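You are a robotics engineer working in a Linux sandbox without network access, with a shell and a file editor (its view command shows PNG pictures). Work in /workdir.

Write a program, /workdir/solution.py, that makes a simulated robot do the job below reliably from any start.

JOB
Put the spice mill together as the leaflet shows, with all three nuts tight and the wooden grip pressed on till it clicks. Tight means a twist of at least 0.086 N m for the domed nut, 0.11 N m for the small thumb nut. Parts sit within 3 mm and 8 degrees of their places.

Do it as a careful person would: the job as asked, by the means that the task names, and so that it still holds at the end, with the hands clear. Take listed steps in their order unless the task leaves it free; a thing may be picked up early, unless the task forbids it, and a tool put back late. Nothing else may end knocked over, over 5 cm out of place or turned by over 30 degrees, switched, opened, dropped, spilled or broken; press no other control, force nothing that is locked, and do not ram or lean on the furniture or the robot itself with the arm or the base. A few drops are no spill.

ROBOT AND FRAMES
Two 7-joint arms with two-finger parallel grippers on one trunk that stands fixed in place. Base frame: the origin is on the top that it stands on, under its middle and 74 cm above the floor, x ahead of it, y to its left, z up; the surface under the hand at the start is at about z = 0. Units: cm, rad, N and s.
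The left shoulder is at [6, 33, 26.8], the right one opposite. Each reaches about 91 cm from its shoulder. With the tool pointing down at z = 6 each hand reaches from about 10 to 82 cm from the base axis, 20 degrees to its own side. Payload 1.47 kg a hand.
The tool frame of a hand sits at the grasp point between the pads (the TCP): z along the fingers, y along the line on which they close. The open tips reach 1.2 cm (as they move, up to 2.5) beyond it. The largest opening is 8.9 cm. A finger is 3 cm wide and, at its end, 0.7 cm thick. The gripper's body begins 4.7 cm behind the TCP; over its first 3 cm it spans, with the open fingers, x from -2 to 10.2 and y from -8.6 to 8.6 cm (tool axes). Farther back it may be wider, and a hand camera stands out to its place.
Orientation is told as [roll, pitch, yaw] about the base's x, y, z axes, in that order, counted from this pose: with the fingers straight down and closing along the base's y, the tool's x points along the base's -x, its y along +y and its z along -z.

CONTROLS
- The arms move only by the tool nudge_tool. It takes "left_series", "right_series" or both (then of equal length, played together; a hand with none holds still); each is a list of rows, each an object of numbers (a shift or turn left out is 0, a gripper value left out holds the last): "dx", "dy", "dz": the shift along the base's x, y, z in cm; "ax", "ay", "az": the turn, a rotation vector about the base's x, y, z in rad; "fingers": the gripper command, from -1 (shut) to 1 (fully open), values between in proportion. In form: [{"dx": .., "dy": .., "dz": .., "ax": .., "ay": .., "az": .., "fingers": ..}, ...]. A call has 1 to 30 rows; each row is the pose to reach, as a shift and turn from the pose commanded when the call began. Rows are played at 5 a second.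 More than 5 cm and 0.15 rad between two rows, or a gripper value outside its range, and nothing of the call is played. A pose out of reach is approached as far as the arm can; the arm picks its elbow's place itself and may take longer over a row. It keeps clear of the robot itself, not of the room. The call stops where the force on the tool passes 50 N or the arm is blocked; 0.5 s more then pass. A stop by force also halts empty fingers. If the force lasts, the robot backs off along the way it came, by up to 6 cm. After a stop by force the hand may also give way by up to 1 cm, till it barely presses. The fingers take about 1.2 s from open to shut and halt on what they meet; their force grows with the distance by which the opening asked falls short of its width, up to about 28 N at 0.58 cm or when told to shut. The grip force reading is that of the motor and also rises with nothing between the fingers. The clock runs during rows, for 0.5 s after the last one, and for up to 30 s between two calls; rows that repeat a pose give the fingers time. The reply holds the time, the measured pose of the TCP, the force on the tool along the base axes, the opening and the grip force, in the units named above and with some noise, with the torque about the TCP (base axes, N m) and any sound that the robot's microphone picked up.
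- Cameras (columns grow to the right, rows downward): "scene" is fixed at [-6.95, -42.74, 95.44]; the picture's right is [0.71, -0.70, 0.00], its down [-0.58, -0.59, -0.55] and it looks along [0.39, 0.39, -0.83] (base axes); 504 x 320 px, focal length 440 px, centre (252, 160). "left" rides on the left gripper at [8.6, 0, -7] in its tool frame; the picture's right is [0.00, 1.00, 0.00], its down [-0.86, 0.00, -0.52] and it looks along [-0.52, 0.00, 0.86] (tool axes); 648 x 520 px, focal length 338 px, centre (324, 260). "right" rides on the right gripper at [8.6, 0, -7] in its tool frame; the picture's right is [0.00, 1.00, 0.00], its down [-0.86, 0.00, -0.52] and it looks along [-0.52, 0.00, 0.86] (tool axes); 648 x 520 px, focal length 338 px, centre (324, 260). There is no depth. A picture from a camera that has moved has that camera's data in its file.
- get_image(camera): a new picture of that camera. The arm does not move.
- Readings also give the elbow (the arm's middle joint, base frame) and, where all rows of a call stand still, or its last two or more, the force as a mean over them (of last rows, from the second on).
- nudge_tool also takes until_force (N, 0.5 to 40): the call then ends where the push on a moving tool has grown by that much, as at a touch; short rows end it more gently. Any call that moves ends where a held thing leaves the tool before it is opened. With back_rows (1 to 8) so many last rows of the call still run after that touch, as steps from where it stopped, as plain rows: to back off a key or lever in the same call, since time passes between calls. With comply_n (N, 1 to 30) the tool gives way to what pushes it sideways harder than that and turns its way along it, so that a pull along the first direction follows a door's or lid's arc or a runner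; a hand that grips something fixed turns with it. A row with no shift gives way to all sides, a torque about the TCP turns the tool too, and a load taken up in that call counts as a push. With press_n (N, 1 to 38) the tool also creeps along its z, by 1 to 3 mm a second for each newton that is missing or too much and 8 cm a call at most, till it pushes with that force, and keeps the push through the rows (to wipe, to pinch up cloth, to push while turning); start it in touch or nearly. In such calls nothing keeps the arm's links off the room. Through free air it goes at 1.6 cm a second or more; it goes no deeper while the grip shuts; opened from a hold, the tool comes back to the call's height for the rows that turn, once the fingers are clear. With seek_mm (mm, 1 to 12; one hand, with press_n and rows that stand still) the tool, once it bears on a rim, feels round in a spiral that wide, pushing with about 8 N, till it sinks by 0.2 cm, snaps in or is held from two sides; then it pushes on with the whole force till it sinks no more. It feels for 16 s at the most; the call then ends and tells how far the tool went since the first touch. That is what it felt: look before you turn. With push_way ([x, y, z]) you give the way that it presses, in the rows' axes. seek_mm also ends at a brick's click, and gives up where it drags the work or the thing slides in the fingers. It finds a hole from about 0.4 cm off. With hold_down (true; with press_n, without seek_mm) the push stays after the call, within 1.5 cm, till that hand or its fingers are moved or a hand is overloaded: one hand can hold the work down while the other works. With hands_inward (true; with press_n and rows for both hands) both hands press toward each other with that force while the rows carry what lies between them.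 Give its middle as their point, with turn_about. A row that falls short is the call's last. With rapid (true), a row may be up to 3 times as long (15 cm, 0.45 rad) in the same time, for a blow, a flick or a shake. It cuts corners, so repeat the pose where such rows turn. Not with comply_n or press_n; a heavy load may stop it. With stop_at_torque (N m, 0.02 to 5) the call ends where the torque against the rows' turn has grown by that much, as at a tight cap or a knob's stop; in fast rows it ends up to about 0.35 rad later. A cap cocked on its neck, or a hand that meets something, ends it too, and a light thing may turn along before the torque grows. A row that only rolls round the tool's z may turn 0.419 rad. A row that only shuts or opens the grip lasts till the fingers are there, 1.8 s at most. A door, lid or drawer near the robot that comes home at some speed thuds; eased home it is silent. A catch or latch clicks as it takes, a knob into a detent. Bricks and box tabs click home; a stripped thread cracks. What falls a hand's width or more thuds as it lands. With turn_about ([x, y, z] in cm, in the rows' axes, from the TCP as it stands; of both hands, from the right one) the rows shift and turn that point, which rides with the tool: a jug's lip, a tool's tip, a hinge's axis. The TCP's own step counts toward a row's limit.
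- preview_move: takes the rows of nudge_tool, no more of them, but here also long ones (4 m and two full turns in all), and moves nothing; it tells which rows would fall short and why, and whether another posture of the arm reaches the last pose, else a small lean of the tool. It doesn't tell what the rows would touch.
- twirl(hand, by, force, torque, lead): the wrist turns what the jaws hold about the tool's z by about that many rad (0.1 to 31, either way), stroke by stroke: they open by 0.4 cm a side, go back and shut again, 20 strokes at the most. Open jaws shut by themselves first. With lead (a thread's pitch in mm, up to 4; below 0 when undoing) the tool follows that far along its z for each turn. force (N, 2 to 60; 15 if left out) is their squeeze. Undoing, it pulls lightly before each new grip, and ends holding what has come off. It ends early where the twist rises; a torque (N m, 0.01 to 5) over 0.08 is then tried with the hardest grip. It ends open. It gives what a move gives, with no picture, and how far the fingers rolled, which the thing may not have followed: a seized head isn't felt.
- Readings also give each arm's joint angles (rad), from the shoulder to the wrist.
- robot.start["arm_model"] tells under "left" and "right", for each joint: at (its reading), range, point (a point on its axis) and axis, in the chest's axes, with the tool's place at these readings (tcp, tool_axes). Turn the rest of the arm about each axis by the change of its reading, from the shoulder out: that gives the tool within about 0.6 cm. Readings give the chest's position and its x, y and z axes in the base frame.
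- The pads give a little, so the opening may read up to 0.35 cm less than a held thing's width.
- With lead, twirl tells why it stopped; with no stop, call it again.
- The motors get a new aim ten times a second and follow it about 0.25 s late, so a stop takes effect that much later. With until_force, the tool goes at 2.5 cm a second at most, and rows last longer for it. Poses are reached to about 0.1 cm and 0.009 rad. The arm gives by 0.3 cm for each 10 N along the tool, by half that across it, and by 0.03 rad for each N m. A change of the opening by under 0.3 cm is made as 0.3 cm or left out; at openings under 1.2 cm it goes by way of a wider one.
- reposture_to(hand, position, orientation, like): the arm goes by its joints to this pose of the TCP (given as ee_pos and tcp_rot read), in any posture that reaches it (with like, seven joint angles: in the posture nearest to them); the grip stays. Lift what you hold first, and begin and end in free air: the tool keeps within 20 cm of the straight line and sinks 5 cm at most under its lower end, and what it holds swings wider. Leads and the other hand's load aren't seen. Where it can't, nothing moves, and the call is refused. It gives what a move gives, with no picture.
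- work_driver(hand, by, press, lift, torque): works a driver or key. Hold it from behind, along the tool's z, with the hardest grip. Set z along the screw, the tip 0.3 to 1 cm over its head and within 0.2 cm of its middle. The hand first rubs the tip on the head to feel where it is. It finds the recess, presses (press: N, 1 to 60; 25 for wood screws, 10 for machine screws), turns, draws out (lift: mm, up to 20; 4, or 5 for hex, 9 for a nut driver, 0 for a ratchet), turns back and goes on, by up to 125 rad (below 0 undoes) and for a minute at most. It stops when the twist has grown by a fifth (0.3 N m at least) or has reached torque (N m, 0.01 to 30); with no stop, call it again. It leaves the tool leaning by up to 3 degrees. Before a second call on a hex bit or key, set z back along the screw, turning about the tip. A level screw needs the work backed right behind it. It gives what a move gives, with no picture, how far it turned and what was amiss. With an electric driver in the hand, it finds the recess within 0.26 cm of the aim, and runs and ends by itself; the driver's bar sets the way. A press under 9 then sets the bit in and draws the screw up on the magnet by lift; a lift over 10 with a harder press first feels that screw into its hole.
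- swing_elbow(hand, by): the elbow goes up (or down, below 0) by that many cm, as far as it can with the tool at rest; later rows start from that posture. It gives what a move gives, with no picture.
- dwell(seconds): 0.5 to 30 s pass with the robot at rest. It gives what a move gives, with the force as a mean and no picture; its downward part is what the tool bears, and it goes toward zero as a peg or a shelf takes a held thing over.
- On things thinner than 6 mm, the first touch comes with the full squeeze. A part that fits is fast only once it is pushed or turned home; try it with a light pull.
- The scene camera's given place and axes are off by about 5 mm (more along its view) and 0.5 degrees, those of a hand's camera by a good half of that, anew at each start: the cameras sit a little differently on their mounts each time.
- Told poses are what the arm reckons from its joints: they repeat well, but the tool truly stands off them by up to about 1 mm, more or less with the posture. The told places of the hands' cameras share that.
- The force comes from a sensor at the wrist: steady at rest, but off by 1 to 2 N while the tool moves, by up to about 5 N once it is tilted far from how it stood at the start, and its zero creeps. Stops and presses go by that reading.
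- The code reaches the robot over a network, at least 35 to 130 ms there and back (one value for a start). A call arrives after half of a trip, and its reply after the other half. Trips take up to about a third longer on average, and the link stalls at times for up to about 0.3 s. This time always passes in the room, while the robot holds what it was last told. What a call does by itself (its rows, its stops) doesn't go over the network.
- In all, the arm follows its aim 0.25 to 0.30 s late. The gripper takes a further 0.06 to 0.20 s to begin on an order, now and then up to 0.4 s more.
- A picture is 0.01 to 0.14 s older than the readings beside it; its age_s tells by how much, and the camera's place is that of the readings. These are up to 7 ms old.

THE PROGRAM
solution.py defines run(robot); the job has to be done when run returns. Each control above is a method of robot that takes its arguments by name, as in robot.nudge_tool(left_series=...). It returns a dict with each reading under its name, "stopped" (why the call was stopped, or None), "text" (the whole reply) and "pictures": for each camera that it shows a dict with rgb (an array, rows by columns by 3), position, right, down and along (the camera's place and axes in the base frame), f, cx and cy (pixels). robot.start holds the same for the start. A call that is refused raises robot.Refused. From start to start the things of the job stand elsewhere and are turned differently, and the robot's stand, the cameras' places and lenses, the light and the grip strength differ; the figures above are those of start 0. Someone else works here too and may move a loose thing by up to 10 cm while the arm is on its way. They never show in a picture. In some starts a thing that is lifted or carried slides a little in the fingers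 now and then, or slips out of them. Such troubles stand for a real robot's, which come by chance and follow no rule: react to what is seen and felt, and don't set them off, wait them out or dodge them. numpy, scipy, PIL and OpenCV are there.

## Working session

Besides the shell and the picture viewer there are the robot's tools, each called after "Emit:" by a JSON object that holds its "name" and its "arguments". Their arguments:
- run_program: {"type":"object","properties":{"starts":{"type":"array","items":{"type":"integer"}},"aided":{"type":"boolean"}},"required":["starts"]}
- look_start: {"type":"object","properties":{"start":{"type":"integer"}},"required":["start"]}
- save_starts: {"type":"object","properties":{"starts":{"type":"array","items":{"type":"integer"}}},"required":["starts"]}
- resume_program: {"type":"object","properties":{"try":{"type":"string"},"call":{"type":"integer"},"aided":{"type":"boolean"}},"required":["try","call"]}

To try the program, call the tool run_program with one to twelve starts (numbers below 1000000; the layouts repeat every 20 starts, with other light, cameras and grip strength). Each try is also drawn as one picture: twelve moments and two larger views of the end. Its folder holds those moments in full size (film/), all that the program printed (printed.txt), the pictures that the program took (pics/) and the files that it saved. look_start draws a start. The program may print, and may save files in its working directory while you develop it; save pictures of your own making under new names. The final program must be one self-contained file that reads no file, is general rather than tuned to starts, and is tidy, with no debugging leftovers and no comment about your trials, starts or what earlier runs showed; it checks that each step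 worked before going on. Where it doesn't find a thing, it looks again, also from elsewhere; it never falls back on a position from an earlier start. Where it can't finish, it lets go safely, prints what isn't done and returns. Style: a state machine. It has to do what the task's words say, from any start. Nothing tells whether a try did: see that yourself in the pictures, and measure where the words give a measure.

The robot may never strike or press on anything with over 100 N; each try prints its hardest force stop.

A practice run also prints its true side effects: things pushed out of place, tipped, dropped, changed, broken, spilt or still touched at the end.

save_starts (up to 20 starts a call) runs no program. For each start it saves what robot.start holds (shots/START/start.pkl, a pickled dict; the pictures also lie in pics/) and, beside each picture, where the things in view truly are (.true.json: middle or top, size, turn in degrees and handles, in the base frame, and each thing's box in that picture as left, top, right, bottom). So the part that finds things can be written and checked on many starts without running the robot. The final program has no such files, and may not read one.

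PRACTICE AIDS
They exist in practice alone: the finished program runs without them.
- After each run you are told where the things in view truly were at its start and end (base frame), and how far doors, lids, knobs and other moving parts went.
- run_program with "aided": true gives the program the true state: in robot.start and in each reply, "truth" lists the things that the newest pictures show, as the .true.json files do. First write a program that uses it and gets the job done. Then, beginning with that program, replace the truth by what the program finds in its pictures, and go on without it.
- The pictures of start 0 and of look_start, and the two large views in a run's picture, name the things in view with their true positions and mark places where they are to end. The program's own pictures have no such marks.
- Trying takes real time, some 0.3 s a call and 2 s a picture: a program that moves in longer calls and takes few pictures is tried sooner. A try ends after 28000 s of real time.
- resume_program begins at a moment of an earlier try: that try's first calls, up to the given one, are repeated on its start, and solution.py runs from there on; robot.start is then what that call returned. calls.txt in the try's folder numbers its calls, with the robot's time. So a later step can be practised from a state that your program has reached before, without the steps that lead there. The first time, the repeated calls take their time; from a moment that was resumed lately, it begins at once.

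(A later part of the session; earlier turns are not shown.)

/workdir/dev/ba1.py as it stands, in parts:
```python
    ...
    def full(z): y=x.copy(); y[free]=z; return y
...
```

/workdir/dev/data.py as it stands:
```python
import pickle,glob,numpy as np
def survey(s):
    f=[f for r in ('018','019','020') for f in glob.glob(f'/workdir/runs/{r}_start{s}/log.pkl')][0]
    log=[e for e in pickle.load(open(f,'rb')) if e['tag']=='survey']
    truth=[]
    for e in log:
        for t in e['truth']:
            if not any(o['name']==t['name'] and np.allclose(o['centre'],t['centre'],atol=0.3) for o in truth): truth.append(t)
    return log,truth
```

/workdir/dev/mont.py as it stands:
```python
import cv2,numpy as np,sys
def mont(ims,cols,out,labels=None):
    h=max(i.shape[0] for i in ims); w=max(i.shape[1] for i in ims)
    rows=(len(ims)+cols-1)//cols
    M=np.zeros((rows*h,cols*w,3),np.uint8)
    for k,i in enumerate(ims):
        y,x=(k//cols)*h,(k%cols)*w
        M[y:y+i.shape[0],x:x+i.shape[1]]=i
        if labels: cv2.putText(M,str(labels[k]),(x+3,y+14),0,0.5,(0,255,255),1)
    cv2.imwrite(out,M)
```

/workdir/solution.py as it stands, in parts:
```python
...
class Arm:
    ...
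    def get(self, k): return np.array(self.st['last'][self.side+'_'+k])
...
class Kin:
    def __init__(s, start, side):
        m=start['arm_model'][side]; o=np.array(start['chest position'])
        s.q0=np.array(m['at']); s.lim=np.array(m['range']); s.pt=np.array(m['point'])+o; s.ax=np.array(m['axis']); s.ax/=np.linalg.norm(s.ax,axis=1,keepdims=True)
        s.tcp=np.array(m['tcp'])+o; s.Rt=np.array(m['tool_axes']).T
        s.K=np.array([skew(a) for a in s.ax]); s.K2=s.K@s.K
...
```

View /workdir/m3.png

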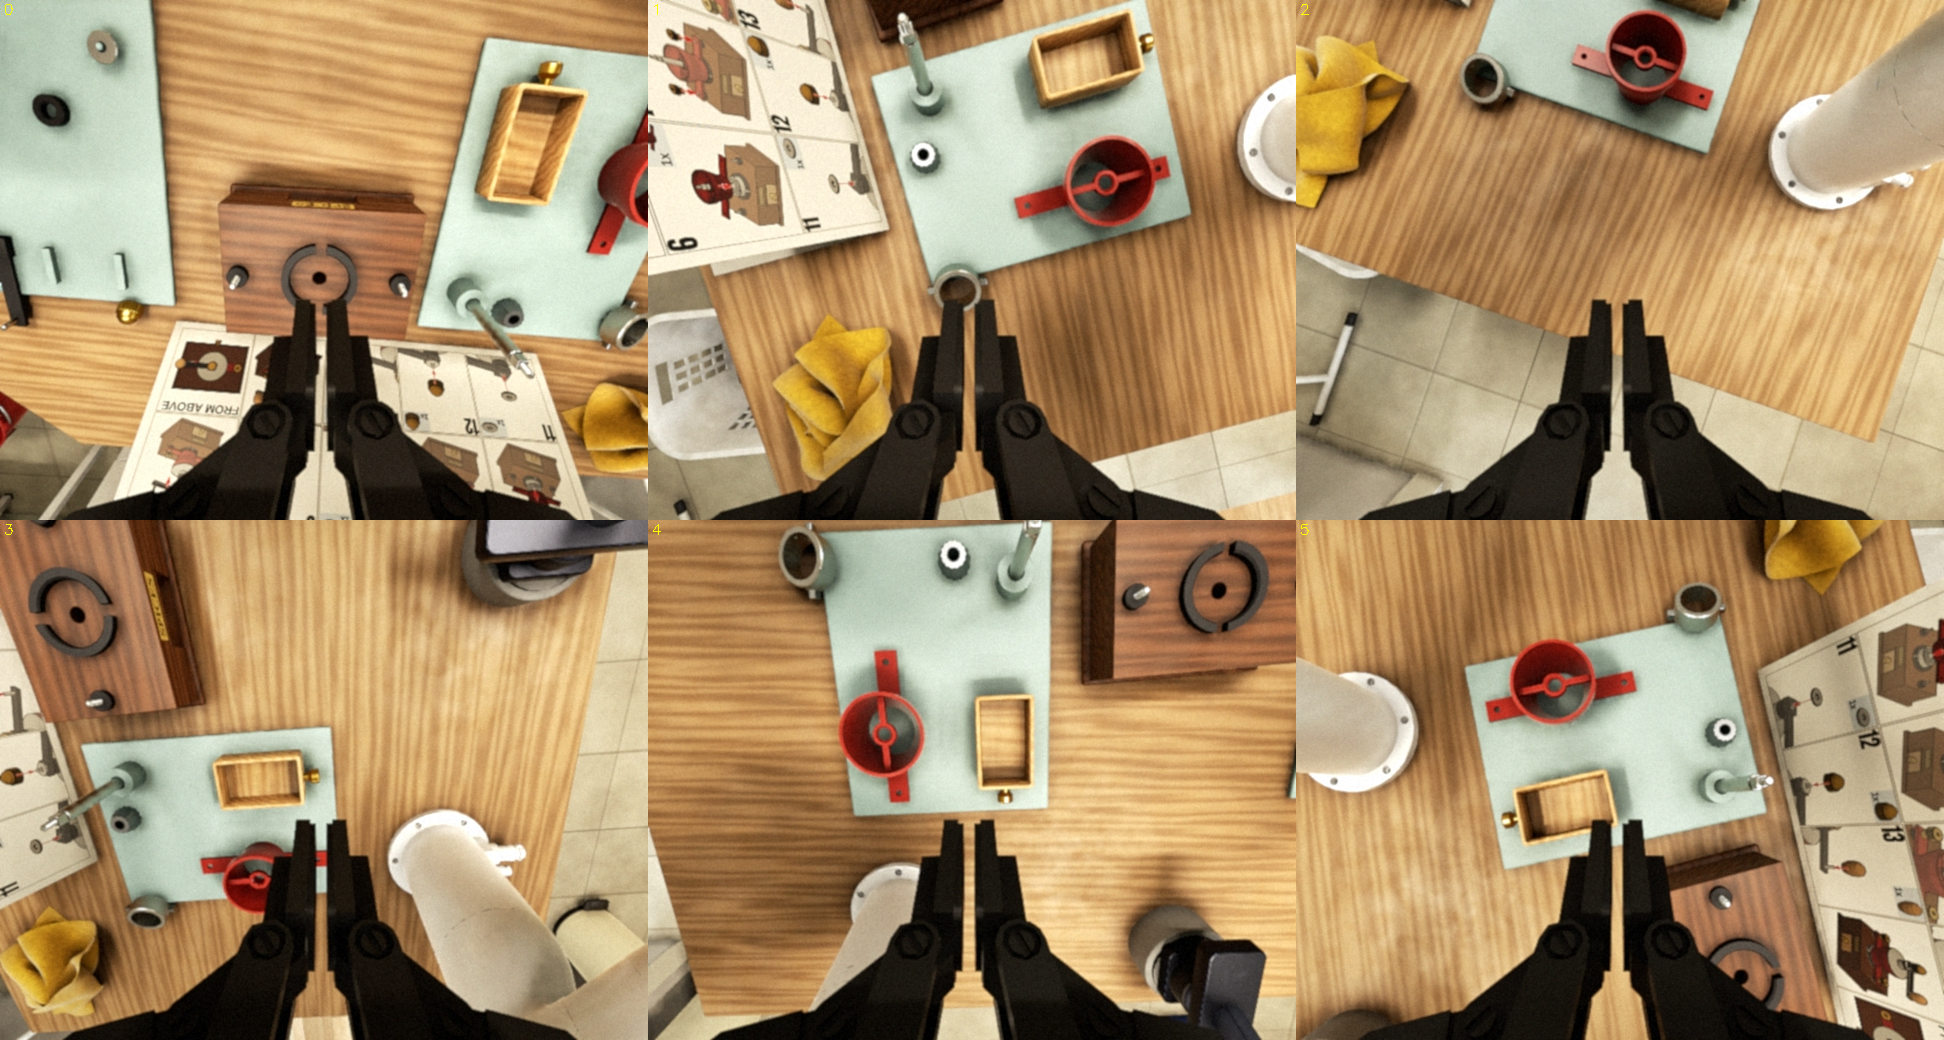

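View /workdir/m2.png

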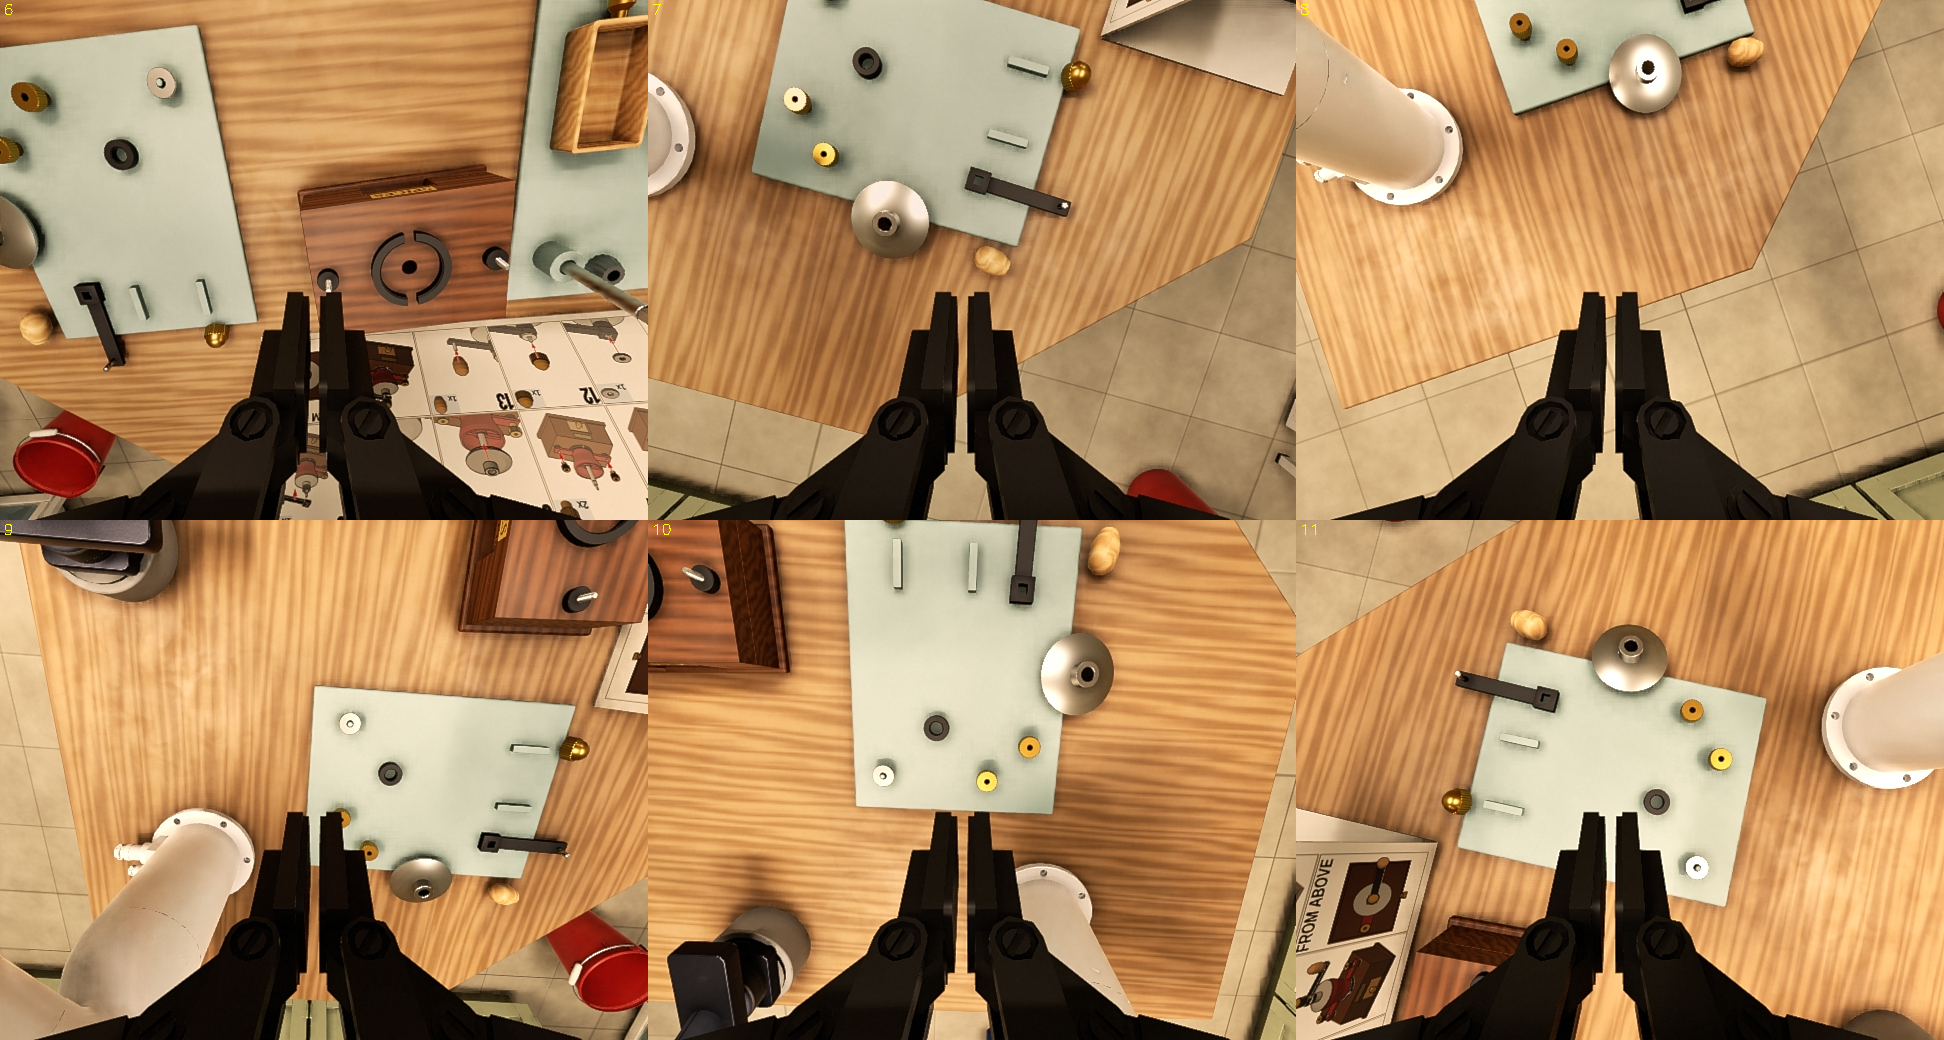

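View /workdir/m1.png

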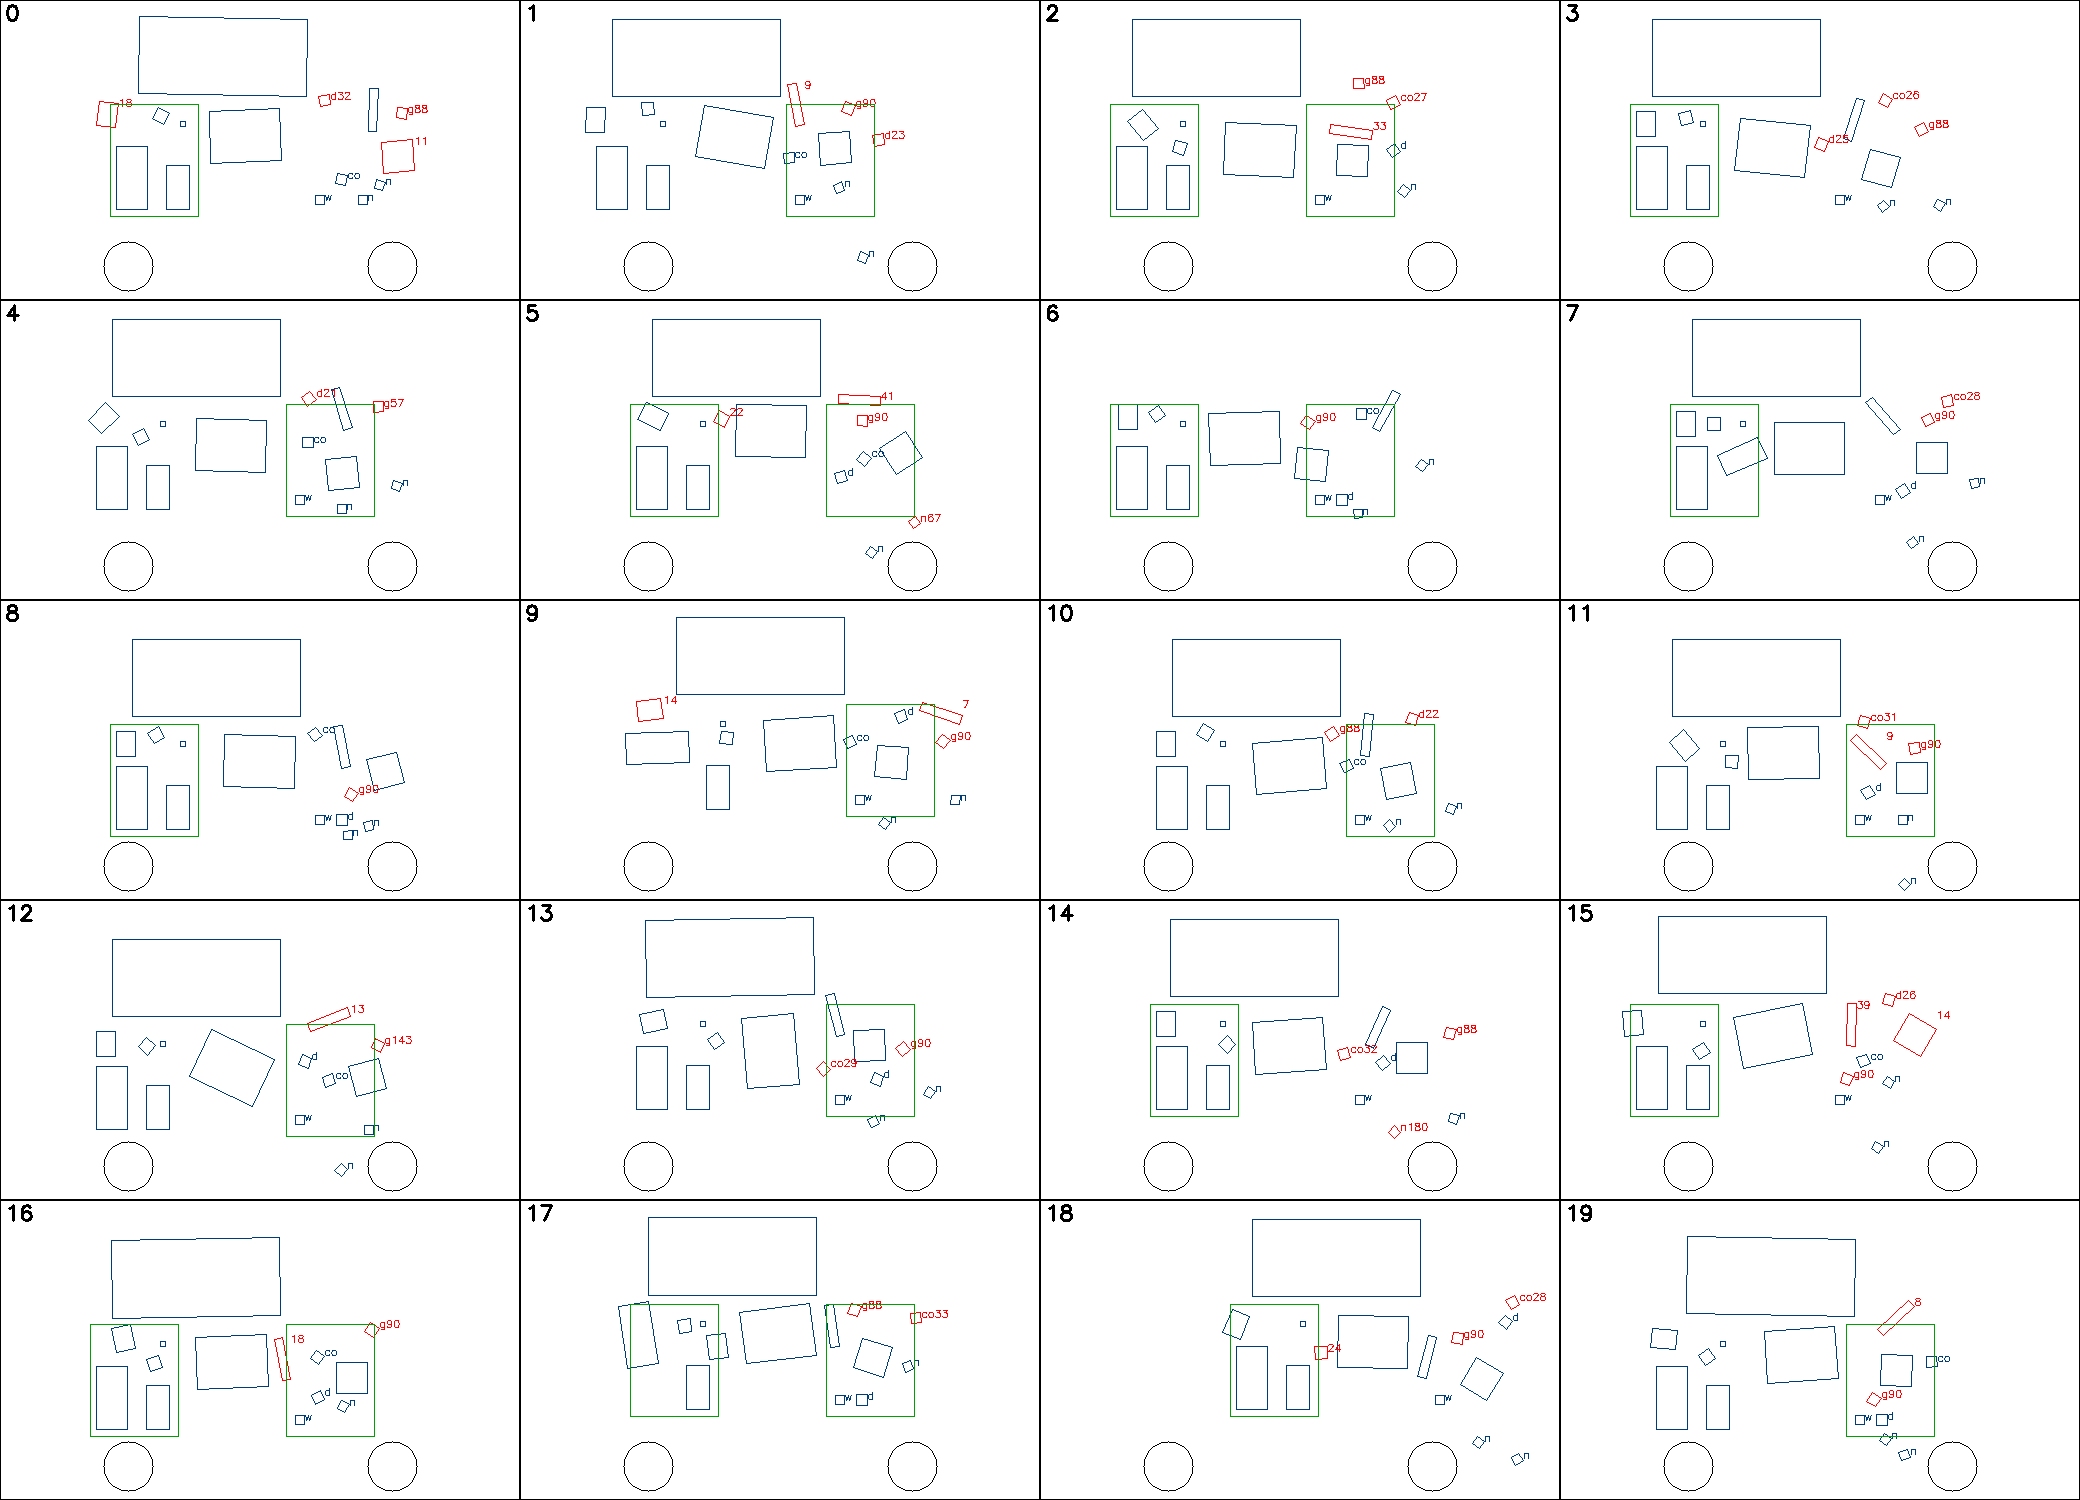

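```bash
mkdir -p /workdir/src; cd /workdir
cat > src/10_shapes.py <<'E'
import cv2
import numpy as np

UP = np.array([0.0, 0.0, 1.0])


# ---------------------------------------------------------------- geometry (cm, rad)

def unit(v):
    v = np.asarray(v, float)
    return v / np.maximum(np.linalg.norm(v, axis=-1, keepdims=True), 1e-12)


def turn(vector):
    return cv2.Rodrigues(np.asarray(vector, float))[0]


def turn_vector(R):
    return cv2.Rodrigues(np.asarray(R, float))[0].ravel()


def about_y(angle):
    return turn([0, angle, 0])


def about_z(angle):
    return turn([0, 0, angle])


def wrap(angle, period=2 * np.pi):
    return (angle + period / 2) % period - period / 2


def heading(R):
    return np.arctan2(R[1, 0], R[0, 0])


def tilt(R):
    return np.arccos(np.clip(R[2, 2], -1, 1))


def swing(a, b):
    """The shortest rotation that takes direction a to direction b."""
    axis = np.cross(a, b)
    return turn(unit(axis) * np.arctan2(np.linalg.norm(axis), np.dot(a, b)))


def circle(count):
    return np.arange(count) * 2 * np.pi / count


def middles(lo, hi, gap):
    count = max(1, int(np.ceil((hi - lo) / gap)))
    return lo + (hi - lo) * (np.arange(count) + 0.5) / count, (hi - lo) / count


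# ---------------------------------------------------------------- shapes
# A line element is a row: point (3), direction (3), the normals on its two sides (3 + 3), length.

class Solid:
    def __init__(self, at=(0, 0, 0), R=np.eye(3)):
        self.at, self.R = np.array(at, float), R

    def inside(self, P):
        return self.holds((P - self.at) @ self.R)

    def lines(self, gap):
        E = self.own_lines(gap)
        E[:, :12] = (E[:, :12].reshape(-1, 3) @ self.R.T).reshape(-1, 12)
        E[:, :3] += self.at
        return E

    def skin(self, gap):
        return self.own_skin(gap) @ self.R.T + self.at


class Turned(Solid):
    """A solid of revolution about z, given by its anticlockwise (r, z) outline."""
    CELL = 0.02

    def __init__(self, outline, **pose):
        super().__init__(**pose)
        self.outline = np.array(outline, float)
        self.corner = np.array([0, self.outline[:, 1].min() - 2 * self.CELL])
        cells = (self.outline - self.corner) / self.CELL
        self.section = np.zeros(cells.max(0).astype(int)[::-1] + 4, np.uint8)
        cv2.fillPoly(self.section, [np.round(cells * 16).astype(np.int32)], 1, shift=4)

    def holds(self, P):
        rows, columns = self.section.shape
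        r = np.minimum(np.hypot(P[..., 0], P[..., 1]) / self.CELL + 0.5, columns - 1)
        z = np.clip((P[..., 2] - self.corner[1]) / self.CELL + 0.5, 0, rows - 1)
        return self.section[z.astype(int), r.astype(int)] > 0

    def own_lines(self, gap):
        def swept(rz, a):
            return np.c_[rz[0] * np.cos(a), rz[0] * np.sin(a), np.full(len(a), rz[1])]

        sides = np.roll(self.outline, -1, 0) - self.outline
        normals = unit(sides[:, ::-1] * [1, -1])
        rows = []
        for i, (point, side) in enumerate(zip(self.outline, sides)):
            if point[0] > 0:
                a = circle(max(12, int(2 * np.pi * point[0] / gap)))
                rows.append(np.c_[swept(point, a), swept((1, 0), a + np.pi / 2), swept(normals[i - 1], a),
                                  swept(normals[i], a), np.full(len(a), a[1] * point[0])])
            if normals[i, 0] > 0.05:
                a = circle(40)
                places, length = middles(0, np.linalg.norm(side), gap)
                rows += [np.c_[swept(point + unit(side) * s, a), swept(unit(side), a), swept(normals[i], a - a[1] / 2),
                               swept(normals[i], a + a[1] / 2), np.full(len(a), length)] for s in places]
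        return np.vstack(rows)

    def own_skin(self, gap):
        rings = []
        for a, b in zip(self.outline, np.roll(self.outline, -1, 0)):
            for r, z in np.linspace(a, b, int(np.linalg.norm(b - a) / gap) + 1, endpoint=False):
                angle = circle(int(2 * np.pi * r / gap) + 1)
                rings.append(np.c_[r * np.cos(angle), r * np.sin(angle), np.full(len(angle), z)])
        return np.vstack(rings)


class Block(Solid):
    def __init__(self, xs, ys, zs, **pose):
        super().__init__(**pose)
        self.lo, self.hi = np.sort(np.array([xs, ys, zs], float)).T

    def holds(self, P):
        return ((P > self.lo) & (P < self.hi)).all(-1)

    def own_lines(self, gap):
        rows = []
        for i, j, k in ((0, 1, 2), (1, 2, 0), (2, 0, 1)):
            places, length = middles(self.lo[k], self.hi[k], gap)
            for a, sign_a in ((self.lo[i], -1), (self.hi[i], 1)):
                for b, sign_b in ((self.lo[j], -1), (self.hi[j], 1)):
                    E = np.zeros((len(places), 13))
                    E[:, [i, j, 3 + k, 6 + i, 9 + j, 12]] = a, b, 1, sign_a, sign_b, length
                    E[:, k] = places
                    rows.append(E)
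        return np.vstack(rows)

    def own_skin(self, gap):
        axes = [np.linspace(a, b, int(np.ceil((b - a) / gap)) + 1) for a, b in zip(self.lo, self.hi)]
        P = np.stack(np.meshgrid(*axes), -1).reshape(-1, 3)
        return P[~self.holds(P)]


class Shape:
    """A union of solids less some cuts, with the edges that a camera can see of it."""

    def __init__(self, solids, cuts=(), gap=0.25):
        self.solids, self.cuts = solids, cuts
        self.skin = np.vstack([s.skin(0.25) for s in solids])
        self.middle = (self.skin.min(0) + self.skin.max(0)) / 2
        self.radius = np.linalg.norm(self.skin - self.middle, axis=1).max()
        self.steps = np.cumsum(np.linspace(0.05, min(0.12 * self.radius, 0.8), 24))
        E = np.vstack([s.lines(gap) for s in (*solids, *cuts)])
        P, A, B = E[:, :3], E[:, 6:9], E[:, 9:12]
        bend = (A * B).sum(1, keepdims=True)
        sharp = bend[:, 0] < 0.72
        signs = np.array([[-1, -1], [-1, 1], [1, -1], [1, 1]])
        across = np.stack([A - bend * B, B - bend * A], 1) / np.maximum(1 - bend ** 2, 0.4)[:, None]
        filled = self.inside(P[:, None] + 0.05 * signs @ across)
        hollow = sharp & (filled.sum(1) == 3)
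        flip = np.where(hollow[:, None], signs[filled.argmin(1)], -signs[filled.argmax(1)])
        A[sharp] *= flip[sharp, :1]
        B[sharp] *= flip[sharp, 1:]
        out = unit(A + B)
        real = np.where(sharp, filled.sum(1) % 2 == 1, self.inside(P - 0.06 * out) & ~self.inside(P + 0.06 * out))
        self.E, self.out, self.sharp, self.hollow = E[real], out[real], sharp[real], hollow[real]
        self.levels = (P * A).sum(1)[real], (P * B).sum(1)[real]

    def inside(self, P):
        hit = np.zeros(P.shape[:-1], bool)
        for solid in self.solids:
            hit |= solid.inside(P)
        for cut in self.cuts:
            hit &= ~cut.inside(P)
        return hit

    def edges(self, eye):
        """Point, direction, outward direction and length of each edge in sight, and whether it is a contour."""
        a, b = self.E[:, 6:9] @ eye > self.levels[0], self.E[:, 9:12] @ eye > self.levels[1]
        k = np.flatnonzero(np.where(self.hollow, a & b, np.where(self.sharp, a | b, a != b)))
        P = self.E[k, :3] + 0.04 * self.out[k]
        k = k[~self.inside(P[:, None] + unit(eye - P)[:, None] * self.steps[:, None]).any(1)]
        return self.E[k, :3], self.E[k, 3:6], self.out[k], self.E[k, 12], (a != b)[k]


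def tube(inner, outer, bottom, top, **pose):
    return Turned([(inner, bottom), (outer, bottom), (outer, top), (inner, top)], **pose)


def both(half):
    return -half, half


class Thing:
    def __init__(self, shape, R, t):
        self.shape, self.R, self.t = shape, R, np.array(t, float)

    @property
    def middle(self):
        return self.at(self.shape.middle)

    def at(self, P):
        return np.asarray(P) @ self.R.T + self.t

    def own(self, P):
        return (P - self.t) @ self.R

    def hides(self, P, eye):
        ray = unit(eye - P)
        closest = ((self.middle - P) * ray).sum(1, keepdims=True)
        near = np.linalg.norm(P + ray * np.maximum(closest, 0) - self.middle, axis=1) < self.shape.radius
        reach = np.maximum(closest[near] + np.linspace(-1, 1, 40) * self.shape.radius, 0.15)
        near[near] = self.shape.inside(self.own(P[near, None] + ray[near, None] * reach[..., None])).any(1)
        return near


E
cat > src/20_parts.py <<'E'
# ---------------------------------------------------------------- the things of the job
# Each has its origin under its middle; the box's x points to its back.

BOARD_TOP, BOX_TOP, STUD_Y, SPINDLE_TOP, PIN_X = 0.8, 7.2, 6.8, 18.2, 8.55

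SHAPES = {
    "box": Shape(
        [Block(both(6), both(8.2), (1.2, BOX_TOP)), Block(both(6.5), both(8.8), (0, 1.2)), tube(2.55, 3.2, BOX_TOP, 7.9)]
        + [Turned([(0, BOX_TOP), (0.9, BOX_TOP), (0.9, 8), (0.3, 8), (0.3, 9.5), (0, 9.5)], at=(0, y, 0)) for y in both(STUD_Y)],
        [Block(both(3.3), both(0.45), (BOX_TOP, 7.9)), Block((-6, 4), both(3), (1.2, 4.6)), tube(0, 0.65, 4.9, BOX_TOP)], gap=0.4),
    "drawer": Shape(
        [Block((-3.7, 5.5), both(2.8), (0, 3.2)),
         Turned([(0, 3.7), (0.35, 3.7), (0.35, 4.4), (0.8, 4.8), (0.8, 5.5), (0, 5.5)], at=(0, 0, 1.6), R=about_y(-np.pi / 2))],
        [Block((-3.25, 5.05), both(2.35), (0.45, 3.2))], gap=0.35),
    "spindle": Shape([tube(0, 0.6, 0, 11.25), Block(both(0.4), both(0.4), (11.25, 12.15)), tube(0, 0.3, 12.15, 13.3)]),
    "cone": Shape([Turned([(0.62, 0), (1.55, 0), (1.55, 0.8), (1.03, 2), (0.62, 2)])]),
    "ring": Shape([tube(1.8, 2.4, 0, 2)] + [Block((s * 2.3, s * 3.1), both(0.28), (0, 0.65)) for s in both(1)]),
    "hopper": Shape(
        [Turned([(2.52, 0), (2.9, 0), (2.9, 1.1), (3.9, 5), (3.55, 5), (2.52, 1.1)]), tube(0.69, 1.08, 3.2, 4)]
        + [Block(both(1.11), (s * 2.7, s * 7.9), (0, 0.4)) for s in both(1)]
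        + [Block(both(0.25), (s * 0.9, s * 3.3), (3.5, 4)) for s in both(1)],
        [tube(0, 0.38, 0, 0.4, at=(0, y, 0)) for y in both(STUD_Y)], gap=0.35),
    "thumb nut": Shape([Turned([(0.3, 0), (0.6, 0), (0.6, 1.04), (1.08, 1.04), (1.08, 2), (0.3, 2)])]),
    "cover": Shape([Turned([(0.69, 0), (3.45, 0), (3.45, 0.5), (3.9, 0.5), (3.9, 0.8), (1.18, 1.4), (1.18, 2.6), (0.69, 2.6)])], gap=0.35),
    "collar": Shape([tube(0.7, 1.3, 0, 1)]),
    "crank": Shape(
        [Block(both(1.1), both(1.1), (0, 1)), Block((1.1, 9.5), both(0.8), (0, 0.52)), tube(0, 0.25, 0.52, 2.4, at=(PIN_X, 0, 0))],
        [Block(both(0.45), both(0.45), (0, 1))]),
    "washer": Shape([tube(0.39, 1.15, 0, 0.3)]),
    "domed nut": Shape([Turned([(0.3, 0), (1.28, 0), (1.28, 1.05), (1.15, 1.05), (1.05, 1.5), (0.75, 1.95), (0.3, 2.2),
                                (0, 2.2), (0, 1.2), (0.3, 1.2)])]),
    "grip": Shape([Turned([(0.27, 0), (0.8, 0), (1.28, 1.18), (1.28, 2.6), (0.98, 3.2), (0.39, 3.5), (0, 3.5), (0, 2), (0.27, 2)])]),
    "board": Shape([Block(both(14), both(11), (0, BOARD_TOP))], gap=0.6),
    "leaflet": Shape([Block((0, 0.3), both(21), (0, 32), R=about_y(0.6))], gap=1.0),
}


E
cat > src/30_vision.py <<'E'
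# ---------------------------------------------------------------- pictures and fits

class View:
    """One picture with its camera. What stands in front of the work is listed in `screens`."""

    def __init__(self, picture, side, mount):
        self.side, self.rgb = side, picture["rgb"]
        self.told = np.array(picture["position"], float), np.array([picture[k] for k in ("right", "down", "along")], float).T
        self.f, self.centre = picture["f"], np.array([picture["cx"], picture["cy"]]) - 0.5
        self.tone = cv2.GaussianBlur(np.sqrt(self.rgb.astype(np.float32) + 6), (0, 0), 0.7)
        self.free = np.zeros(self.rgb.shape[:2], np.uint8)
        self.free[4:-4, 4:-4] = 1
        self.screens = []
        self.set_mount(mount)

    def set_mount(self, mount):
        eye, R = self.told
        self.eye, self.R = eye + R @ mount[:3], R @ turn(mount[3:])

    def project(self, P):
        Q = (P - self.eye) @ self.R
        return self.f * Q[..., :2] / np.maximum(Q[..., 2:], 0.1) + self.centre

    def rays(self, uv):
        flat = (uv - self.centre) / self.f
        return np.concatenate([flat, np.ones(flat.shape[:-1] + (1,))], -1) @ self.R.T

    def blot(self, P, mask=None):
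        """Leaves out the part of the picture that the hull of these points covers."""
        P = P[(P - self.eye) @ self.R[:, 2] > 1]
        if len(P) > 2:
            hull = cv2.convexHull(np.clip(self.project(P), -2e4, 2e4).astype(np.int32))
            cv2.fillConvexPoly(self.free if mask is None else mask, hull, 0)

    def sees(self, P):
        u, v = np.clip(self.project(P), 0, np.array(self.free.shape[::-1]) - 1).astype(int).T
        seen = self.free[v, u] > 0
        for screen in self.screens:
            seen[seen] = ~screen.hides(P[seen], self.eye)
        return seen


def sample(image, uv):
    uv = uv.astype(np.float32)
    return cv2.remap(image, uv[..., 0], uv[..., 1], cv2.INTER_LINEAR, borderMode=cv2.BORDER_REPLICATE)


def outline(thing, view):
    """The thing's edges in a picture: points, pixels, outward normals, lengths as seen, and which are contours."""
    P, along, out, length, contour = thing.shape.edges(thing.own(view.eye))
    P, along, out = thing.at(P), along @ thing.R.T, out @ thing.R.T
    uv = view.project(P)
    normal = unit((view.project(P + 0.01 * along) - uv)[:, ::-1] * [1, -1])
    normal *= np.where(((view.project(P + 0.01 * out) - uv) * normal).sum(1) < 0, -1, 1)[:, None]
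    seen = np.linalg.norm(np.cross(along, unit(P - view.eye)), axis=1)
    keep = (seen > 0.25) & view.sees(P + 0.05 * out)
    return P[keep], uv[keep], normal[keep], (length * seen)[keep], contour[keep]


def matches(thing, view, span):
    """For each edge: its point, pixels moved per cm, the distance to the picture's edge, and a weight."""
    P, uv, normal, length, contour = outline(thing, view)
    if len(P) < 3:
        return np.zeros((0, 8))
    s = np.arange(-span - 1, span + 1.01, 0.5)
    profile = sample(view.tone, uv[:, None] + normal[:, None] * s[:, None])
    slope, s = np.linalg.norm(profile[:, 2:] - profile[:, :-2], axis=2), s[1:-1]
    peak = (slope[:, 1:-1] >= slope[:, :-2]) & (slope[:, 1:-1] > slope[:, 2:])
    merit = peak * np.sqrt(slope[:, 1:-1]) * np.exp(-0.5 * (s[1:-1] / (0.8 * span)) ** 2)
    i, k, found = np.arange(len(P)), merit.argmax(1) + 1, merit.max(1) > 0
    before, top, after = slope[i, k - 1], slope[i, k], slope[i, k + 1]
    offset = s[k] + 0.25 * (before - after) / np.minimum(before - 2 * top + after, -1e-6)
    weight = 4 * length * np.where(contour, 1, 0.6) * top ** 2 / (top ** 2 + 0.6)
    Q = (P - view.eye) @ view.R
    gain = (np.c_[normal, -(normal * Q[:, :2]).sum(1) / Q[:, 2]] * view.f / Q[:, 2:]) @ view.R.T
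    return np.c_[P, gain, offset, weight][found]


def solve(J, offset, weight, span, stiffness, pull):
    x = np.zeros(J.shape[1])
    for scale in (1.0, 0.6, 0.35, 0.35):
        w = weight / (1 + ((offset - J @ x) / (scale * max(span, 2))) ** 2) ** 2
        x = np.linalg.solve(stiffness + (J.T * w) @ J, (J.T * w) @ offset - stiffness @ pull)
    return x


FREE = np.diag([0.5, 0.5, 0.5, 1, 1, 1]) ** 2
LEVEL = np.diag([0.5, 0.5, 300, 3000, 3000, 1]) ** 2


def refine(thing, views, spans=(5, 3, 2, 1.5), stiffness=FREE):
    """Moves a thing onto its edges in the pictures; `stiffness` ties its shift and turn to where it began."""
    first = thing
    for span in spans:
        M = np.vstack([matches(thing, view, span) for view in views])
        middle = thing.middle
        pull = np.r_[middle - first.middle, turn_vector(thing.R @ first.R.T)]
        x = solve(np.c_[M[:, 3:6], np.cross(M[:, :3] - middle, M[:, 3:6])], M[:, 6], M[:, 7], span, stiffness, pull)
        R = turn(x[3:]) @ thing.R
        thing = Thing(thing.shape, R, middle + x[:3] - R @ thing.shape.middle)
    return thing


def calibrate(things, views, mounts):
    """Finds how the hands' cameras sit on their mounts, from things that stand level on the table."""
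    sides, things = list(mounts), list(things)
    first = 6 * len(sides)
    stiffness = np.diag(([3] * 3 + [200] * 3) * len(sides) + [0.5] * 3 * len(things)) ** 2
    for span in (8, 6, 4, 3, 2, 1.5):
        rows = []
        for view in views:
            k = 6 * sides.index(view.side)
            for i, thing in enumerate(things):
                M = matches(thing, view, span)
                P, gain = M[:, :3], M[:, 3:6]
                J = np.zeros((len(M), len(stiffness)))
                J[:, k:k + 6] = -np.c_[gain @ view.R, np.cross(P - view.eye, gain) @ view.R]
                J[:, first + 3 * i:first + 3 * i + 3] = np.c_[gain[:, :2], np.cross(P - thing.t, gain)[:, 2]]
                rows.append(np.c_[J, M[:, 6:]])
        A = np.vstack(rows)
        pull = np.concatenate([*mounts.values(), np.zeros(3 * len(things))])
        x = solve(A[:, :-2], A[:, -2], A[:, -1], span, stiffness, pull)
        for k, side in enumerate(sides):
            mounts[side] = mounts[side] + x[6 * k:6 * k + 6]
        for view in views:
            view.set_mount(mounts[view.side])
        things = [Thing(thing.shape, about_z(a) @ thing.R, thing.t + [dx, dy, 0])
                  for thing, (dx, dy, a) in zip(things, x[first:].reshape(-1, 3))]
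    return things


E
cat > dev/build.py <<'E'
import glob,sys
def source(debug=None):
    s=''.join(open(f).read() for f in sorted(glob.glob('/workdir/src/[0-9]*.py')))
    if debug: s+='\n\n'+open(f'/workdir/src/{debug}.py').read()
    return s.rstrip('\n')+'\n'
if __name__=='__main__':
    open('/workdir/solution.py','w').write(source(sys.argv[1] if len(sys.argv)>1 else None))
E
cat > dev/lib.py <<'E'
import sys,time,pickle,json,glob; sys.path.insert(0,'/workdir/dev')
import build
open('/workdir/dev/sol.py','w').write(build.source())
from sol import *
from data import survey as survey_data
from mont import mont
np.set_printoptions(precision=2,suppress=True,linewidth=200)
cv2.setNumThreads(1)
NAMES={'spice mill box':'box','spice drawer':'drawer','mill spindle':'spindle','cone burr':'cone','ring burr':'ring','red hopper':'hopper','hopper cover':'cover','spacer collar':'collar','iron crank':'crank','crank washer':'washer','small thumb nut':'thumb nut','domed nut':'domed nut','wooden crank grip':'grip','spice mill leaflet':'leaflet','burr board':'board','crank board':'board'}
def overlay(view,things,size=360,margin=1.25,dots=True,focus=None):
    if not isinstance(things,list): things=[things]
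    uv=view.project((focus or things[0]).at((focus or things[0]).shape.skin))
    c=(uv.min(0)+uv.max(0))/2; s=size/((uv.max(0)-uv.min(0)).max()*margin)
    M=np.array([[-s,0,size/2+s*c[0]],[0,-s,size/2+s*c[1]]])
    im=cv2.warpAffine(view.rgb,M,(size,size),flags=cv2.INTER_CUBIC)[:,:,::-1].copy()
    if dots:
        for th in things:
            P,uv,n,l,co=outline(th,view)
            for p,e in zip(uv@M[:,:2].T+M[:,2],co):
                cv2.circle(im,tuple(np.round(p*16).astype(int)),14,(0,255,0) if e else (255,0,255),-1,cv2.LINE_AA,4)
    return im
def loadpic(f):
    p=json.load(open(f[:-4]+'.json')); p['rgb']=cv2.imread(f)[:,:,::-1].copy(); return p
E
cat > dev/t_cal.py <<'E'
from lib import *
def views_of(s):
    log,tr=survey_data(s)
    vs=[View(e['pic'],e['side'],np.zeros(6)) for e in log]
    for v in vs:
        cv2.fillPoly(v.free,[np.array([(278,285),(355,285),(400,400),(560,500),(600,520),(50,520),(90,500),(235,400)])],0)
    return vs,tr
if __name__=='__main__':
  for s in range(20):
    vs,tr=views_of(s); t0=time.time()
    T=[t for t in tr if NAMES.get(t['name']) in('box','board')]
    th=[Thing(SHAPES[NAMES[t['name']]],about_z(np.radians(t['yaw']+90)),[*t['centre'][:2],0]) for t in T]
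    m={'left':np.zeros(6),'right':np.zeros(6)}
    th2=calibrate(th,vs,m)
    print(s,*[np.r_[v[:3],v[3:]*100] for v in m.values()],*[(a.t-b.t)[:2] for a,b in zip(th2,th)],round(time.time()-t0,1))
E
python dev/t_cal.py
```

```text
0 [ 0.05 -0.11 -0.16 -0.13  0.35  0.19] [ 0.33  0.1   0.36 -0.49  0.05  0.29] [ 0.03 -0.06] [ 0.03 -0.11] [-0.   -0.12] 0.4
1 [ 0.15 -0.09 -0.2   0.14 -0.52 -0.36] [-0.48 -0.27  0.12 -0.15  0.62  0.43] [-0.14 -0.17] [-0.06 -0.2 ] [-0.08 -0.05] 0.4
2 [ 0.03 -0.21 -0.25 -0.93  0.08 -0.4 ] [-0.24 -0.34 -0.01 -0.41  0.83  0.27] [-0.08 -0.  ] [-0.01 -0.11] [-0.06  0.04] 0.4
3 [ 0.16 -0.02 -0.34  0.42  0.54 -0.5 ] [ 0.    0.04  0.14  0.18  0.12 -0.11] [0.03 0.03] [ 0.06 -0.05] [0.04 0.06] 0.4
4 [ 0.17  0.41 -0.2   0.15  0.01 -0.14] [-0.06 -0.21  0.08 -1.03 -0.17  0.28] [ 0.01 -0.1 ] [ 0.11 -0.12] [ 0.04 -0.04] 0.4
5 [-0.32 -0.27 -0.52 -0.34  0.44 -0.13] [ 0.15 -0.2   0.29 -0.68 -0.66  0.34] [-0.01 -0.06] [-0.12 -0.09] [ 0.04 -0.16] 0.5
6 [-0.14  0.39  0.01  0.48 -0.44 -0.72] [ 0.04  0.31 -0.35 -0.21  0.32  0.17] [-0.03  0.06] [ 0.12 -0.1 ] [-0.    0.14] 0.5
7 [0.12 0.5  0.07 0.26 0.59 0.1 ] [ 0.03 -0.01 -0.39  0.66  0.22  0.07] [-0.03  0.1 ] [-0.07 -0.11] [0.11 0.04] 0.4
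8 [-0.23 -0.17  0.09  0.11  0.44  0.32] [-0.05  0.22  0.11 -0.39 -0.21  0.45] [0.01 0.06] [0.06 0.1 ] [-0.01 -0.02] 0.4
9 [-0.05 -0.12  0.06 -0.02  0.6  -0.1 ] [-0.01 -0.07  0.05 -0.24  0.41  0.25] [-0.02  0.02] [-0.1   0.08] [-0.02 -0.06] 0.5
10 [ 0.02 -0.26 -0.59  0.11  0.12  0.03] [ 0.23  0.02  0.02 -0.29 -0.52  0.71] [-0.14  0.02] [-0.09  0.08] [-0.11 -0.12] 0.5
11 [-0.05  0.12  0.44  0.24 -0.25 -0.19] [ 0.1   0.09  0.32 -0.82  0.4  -0.2 ] [-0.01  0.08] [ 0.01 -0.04] [-0.   -0.01] 0.5
12 [-0.21  0.18 -0.29 -0.37  0.29 -0.3 ] [-0.08  0.08 -0.23  0.02  0.15  0.6 ] [ 0.18 -0.15] [-0.   -0.16] [ 0.09 -0.01] 0.5
13 [-0.09 -0.12  0.04 -0.06  0.04 -0.18] [-0.22  0.13 -0.12  0.04  0.27 -0.09] [0.13 0.06] [0.02 0.05] [ 0.07 -0.12] 0.5
14 [-0.1   0.29  0.08  0.68 -0.12 -0.06] [ 0.19  0.25 -0.45  0.49  0.    0.66] [0.09 0.05] [0.11 0.03] [0.06 0.02] 0.5
15 [-0.11 -0.12  0.01 -0.33  0.06 -0.27] [ 0.27 -0.2  -0.15 -0.44 -0.34 -0.37] [-0.02 -0.01] [-0.03 -0.04] [-0.03  0.12] 0.6
16 [ 0.44 -0.15 -0.37 -0.08 -0.65 -0.43] [ 0.06 -0.11 -0.16  0.01  0.3  -0.35] [-0.06 -0.02] [-0.02  0.16] [-0.13  0.01] 0.5
17 [-0.06 -0.13 -0.12 -0.28 -0.54  0.45] [ 0.28 -0.31  0.01 -0.38 -0.47  0.58] [ 0.06 -0.12] [ 0.15 -0.01] [ 0.05 -0.03] 0.5
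18 [ 0.05 -0.14  0.59 -0.52  0.49  0.01] [ 0.19 -0.07  0.11 -0.03  0.01  0.05] [-0.1  -0.02] [-0.02  0.03] [-0.11 -0.09] 0.6
19 [ 0.41 -0.07 -0.22  0.51 -0.71 -0.5 ] [ 0.24 -0.35  0.02 -1.39 -0.46 -0.79] [-0.08  0.15] [0.03 0.09] [-0.03  0.19] 0.5
```

```bash
cd /workdir; ls src; cat > dev/t_col.py <<'E'
from t_cal import *
import collections
st=collections.defaultdict(list)
for s in range(20):
    vs,tr=views_of(s)
    T=[t for t in tr if NAMES.get(t['name']) in('box','board')]
    th=[Thing(SHAPES[NAMES[t['name']]],about_z(np.radians(t['yaw']+90)),[*t['centre'][:2],0]) for t in T]
    m={'left':np.zeros(6),'right':np.zeros(6)}
    th=calibrate(th,vs,m); box=[t for t in th if t.shape is SHAPES['box']][0]
    g=np.stack(np.meshgrid(np.linspace(-12,12,12),np.linspace(-9,9,10),[0.8]),-1).reshape(-1,3)
    BP=np.vstack([b.at(g) for b in th if b is not box])
    TP=np.stack(np.meshgrid(np.linspace(10,45,20),np.linspace(-50,50,40),[0]),-1).reshape(-1,3)
    TP=TP[~np.any([b.shape.inside(b.own(TP+[0,0,.3])) for b in th],0)]
    for v in vs:
        v.screens=[box]
        def col(P):
            P=P[v.sees(P)]
            return np.median(np.log(sample(v.rgb,v.project(P)[None])[0]+8.0),0) if len(P)>3 else None
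        b=col(BP); tb=col(TP)
        if b is None: continue
        st['board-abs'].append((s,*b)); st['table-abs'].append((s,*tb)); st['table'].append((s,*(tb-b)))
        for t in tr:
            n=NAMES.get(t['name'])
            if n in('cone','ring','cover','collar','washer','thumb nut','domed nut','grip'):
                r={'ring':2.1,'cover':2.5}.get(n,0.8); a=circle(16)
                c=col(np.array(t['centre'])+np.c_[r*np.cos(a),r*np.sin(a),0*a+(0.3 if n!='ring' else 0.7)])
                if c is not None: st[n].append((s,*(c-b)))
for k,v in st.items():
    v=np.array(v); f=np.c_[v[:,0],v[:,1:].mean(1),v[:,1]-v[:,2],v[:,2]-v[:,3]]
    per=np.array([np.median(f[f[:,0]==s,1:],0) for s in range(20) if (f[:,0]==s).any()])
    print(f'{k:10s}',len(v),'L',np.percentile(f[:,1],[2,50,98]),'rg',np.percentile(f[:,2],[2,50,98]),'gb',np.percentile(f[:,3],[2,50,98]),'| per start',per.min(0),per.max(0))
E
python dev/t_col.py
```

```text
10_shapes.py
20_parts.py
30_vision.py
board-abs  234 L [5.03 5.33 5.55] rg [-0.08 -0.02  0.1 ] gb [-0.03  0.07  0.15] | per start [ 5.21 -0.07 -0.03] [5.47 0.01 0.13]
table-abs  234 L [4.79 5.   5.26] rg [0.19 0.27 0.34] gb [0.26 0.41 0.49] | per start [4.88 0.2  0.26] [5.11 0.31 0.46]
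table      234 L [-0.49 -0.33 -0.09] rg [0.16 0.28 0.36] gb [0.24 0.33 0.4 ] | per start [-0.41  0.24  0.27] [-0.28  0.33  0.37]
cone       119 L [-1.11 -0.72  0.38] rg [-0.12  0.02  0.24] gb [-0.11  0.    0.15] | per start [-0.91 -0.05 -0.05] [-0.07  0.11  0.07]
ring       110 L [-0.57 -0.26  0.45] rg [-0.14  0.05  0.14] gb [-0.11  0.05  0.17] | per start [-0.45  0.   -0.02] [0.1  0.12 0.1 ]
collar     105 L [-2.41 -1.29 -0.53] rg [0.07 0.14 0.3 ] gb [-0.03  0.06  0.19] | per start [-2.23  0.09 -0.03] [-0.63  0.26  0.15]
washer     99 L [-0.47  0.05  0.25] rg [-0.    0.07  0.16] gb [-0.1  0.   0.1] | per start [-0.1   0.   -0.05] [0.18 0.11 0.04]
domed nut  103 L [-1.5  -1.27 -0.83] rg [0.32 0.42 0.56] gb [0.97 1.31 1.6 ] | per start [-1.47  0.37  1.19] [-1.16  0.5   1.47]
cover      118 L [-0.81 -0.11  0.2 ] rg [0.01 0.1  0.2 ] gb [-0.05  0.04  0.23] | per start [-0.62  0.05  0.01] [0.   0.17 0.2 ]
thumb nut  168 L [-1.76 -0.75  0.12] rg [0.02 0.29 0.76] gb [0.02 0.91 1.38] | per start [-1.61  0.11  0.35] [-0.2   0.74  1.26]
grip       116 L [-0.32 -0.11  0.02] rg [0.07 0.2  0.29] gb [0.26 0.34 0.49] | per start [-0.3   0.09  0.28] [-0.05  0.24  0.48]
```

```bash
cd /workdir; ls runs/019_start0 runs/019_start0/film; python - <<'E'
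import cv2,glob
for f in sorted(glob.glob('runs/019_start0/film/*'))[:3]+glob.glob('runs/019_start0/*.png')+glob.glob('runs/019_start0/*.jpg'): print(f,cv2.imread(f).shape)
E
```

```text
runs/019_start0:
calls.txt
film
film.png
log.pkl
pics
printed.txt
solution.py

runs/019_start0/film:
00_0s.png
01_5s.png
02_5s.png
03_10s.png
04_16s.png
05_25s.png
06_25s.png
07_30s.png
08_37s.png
09_46s.png
10_46s.png
11_46s.png
runs/019_start0/film/00_0s.png (400, 640, 3)
runs/019_start0/film/01_5s.png (400, 640, 3)
runs/019_start0/film/02_5s.png (400, 640, 3)
runs/019_start0/film.png (1000, 1280, 3)
```

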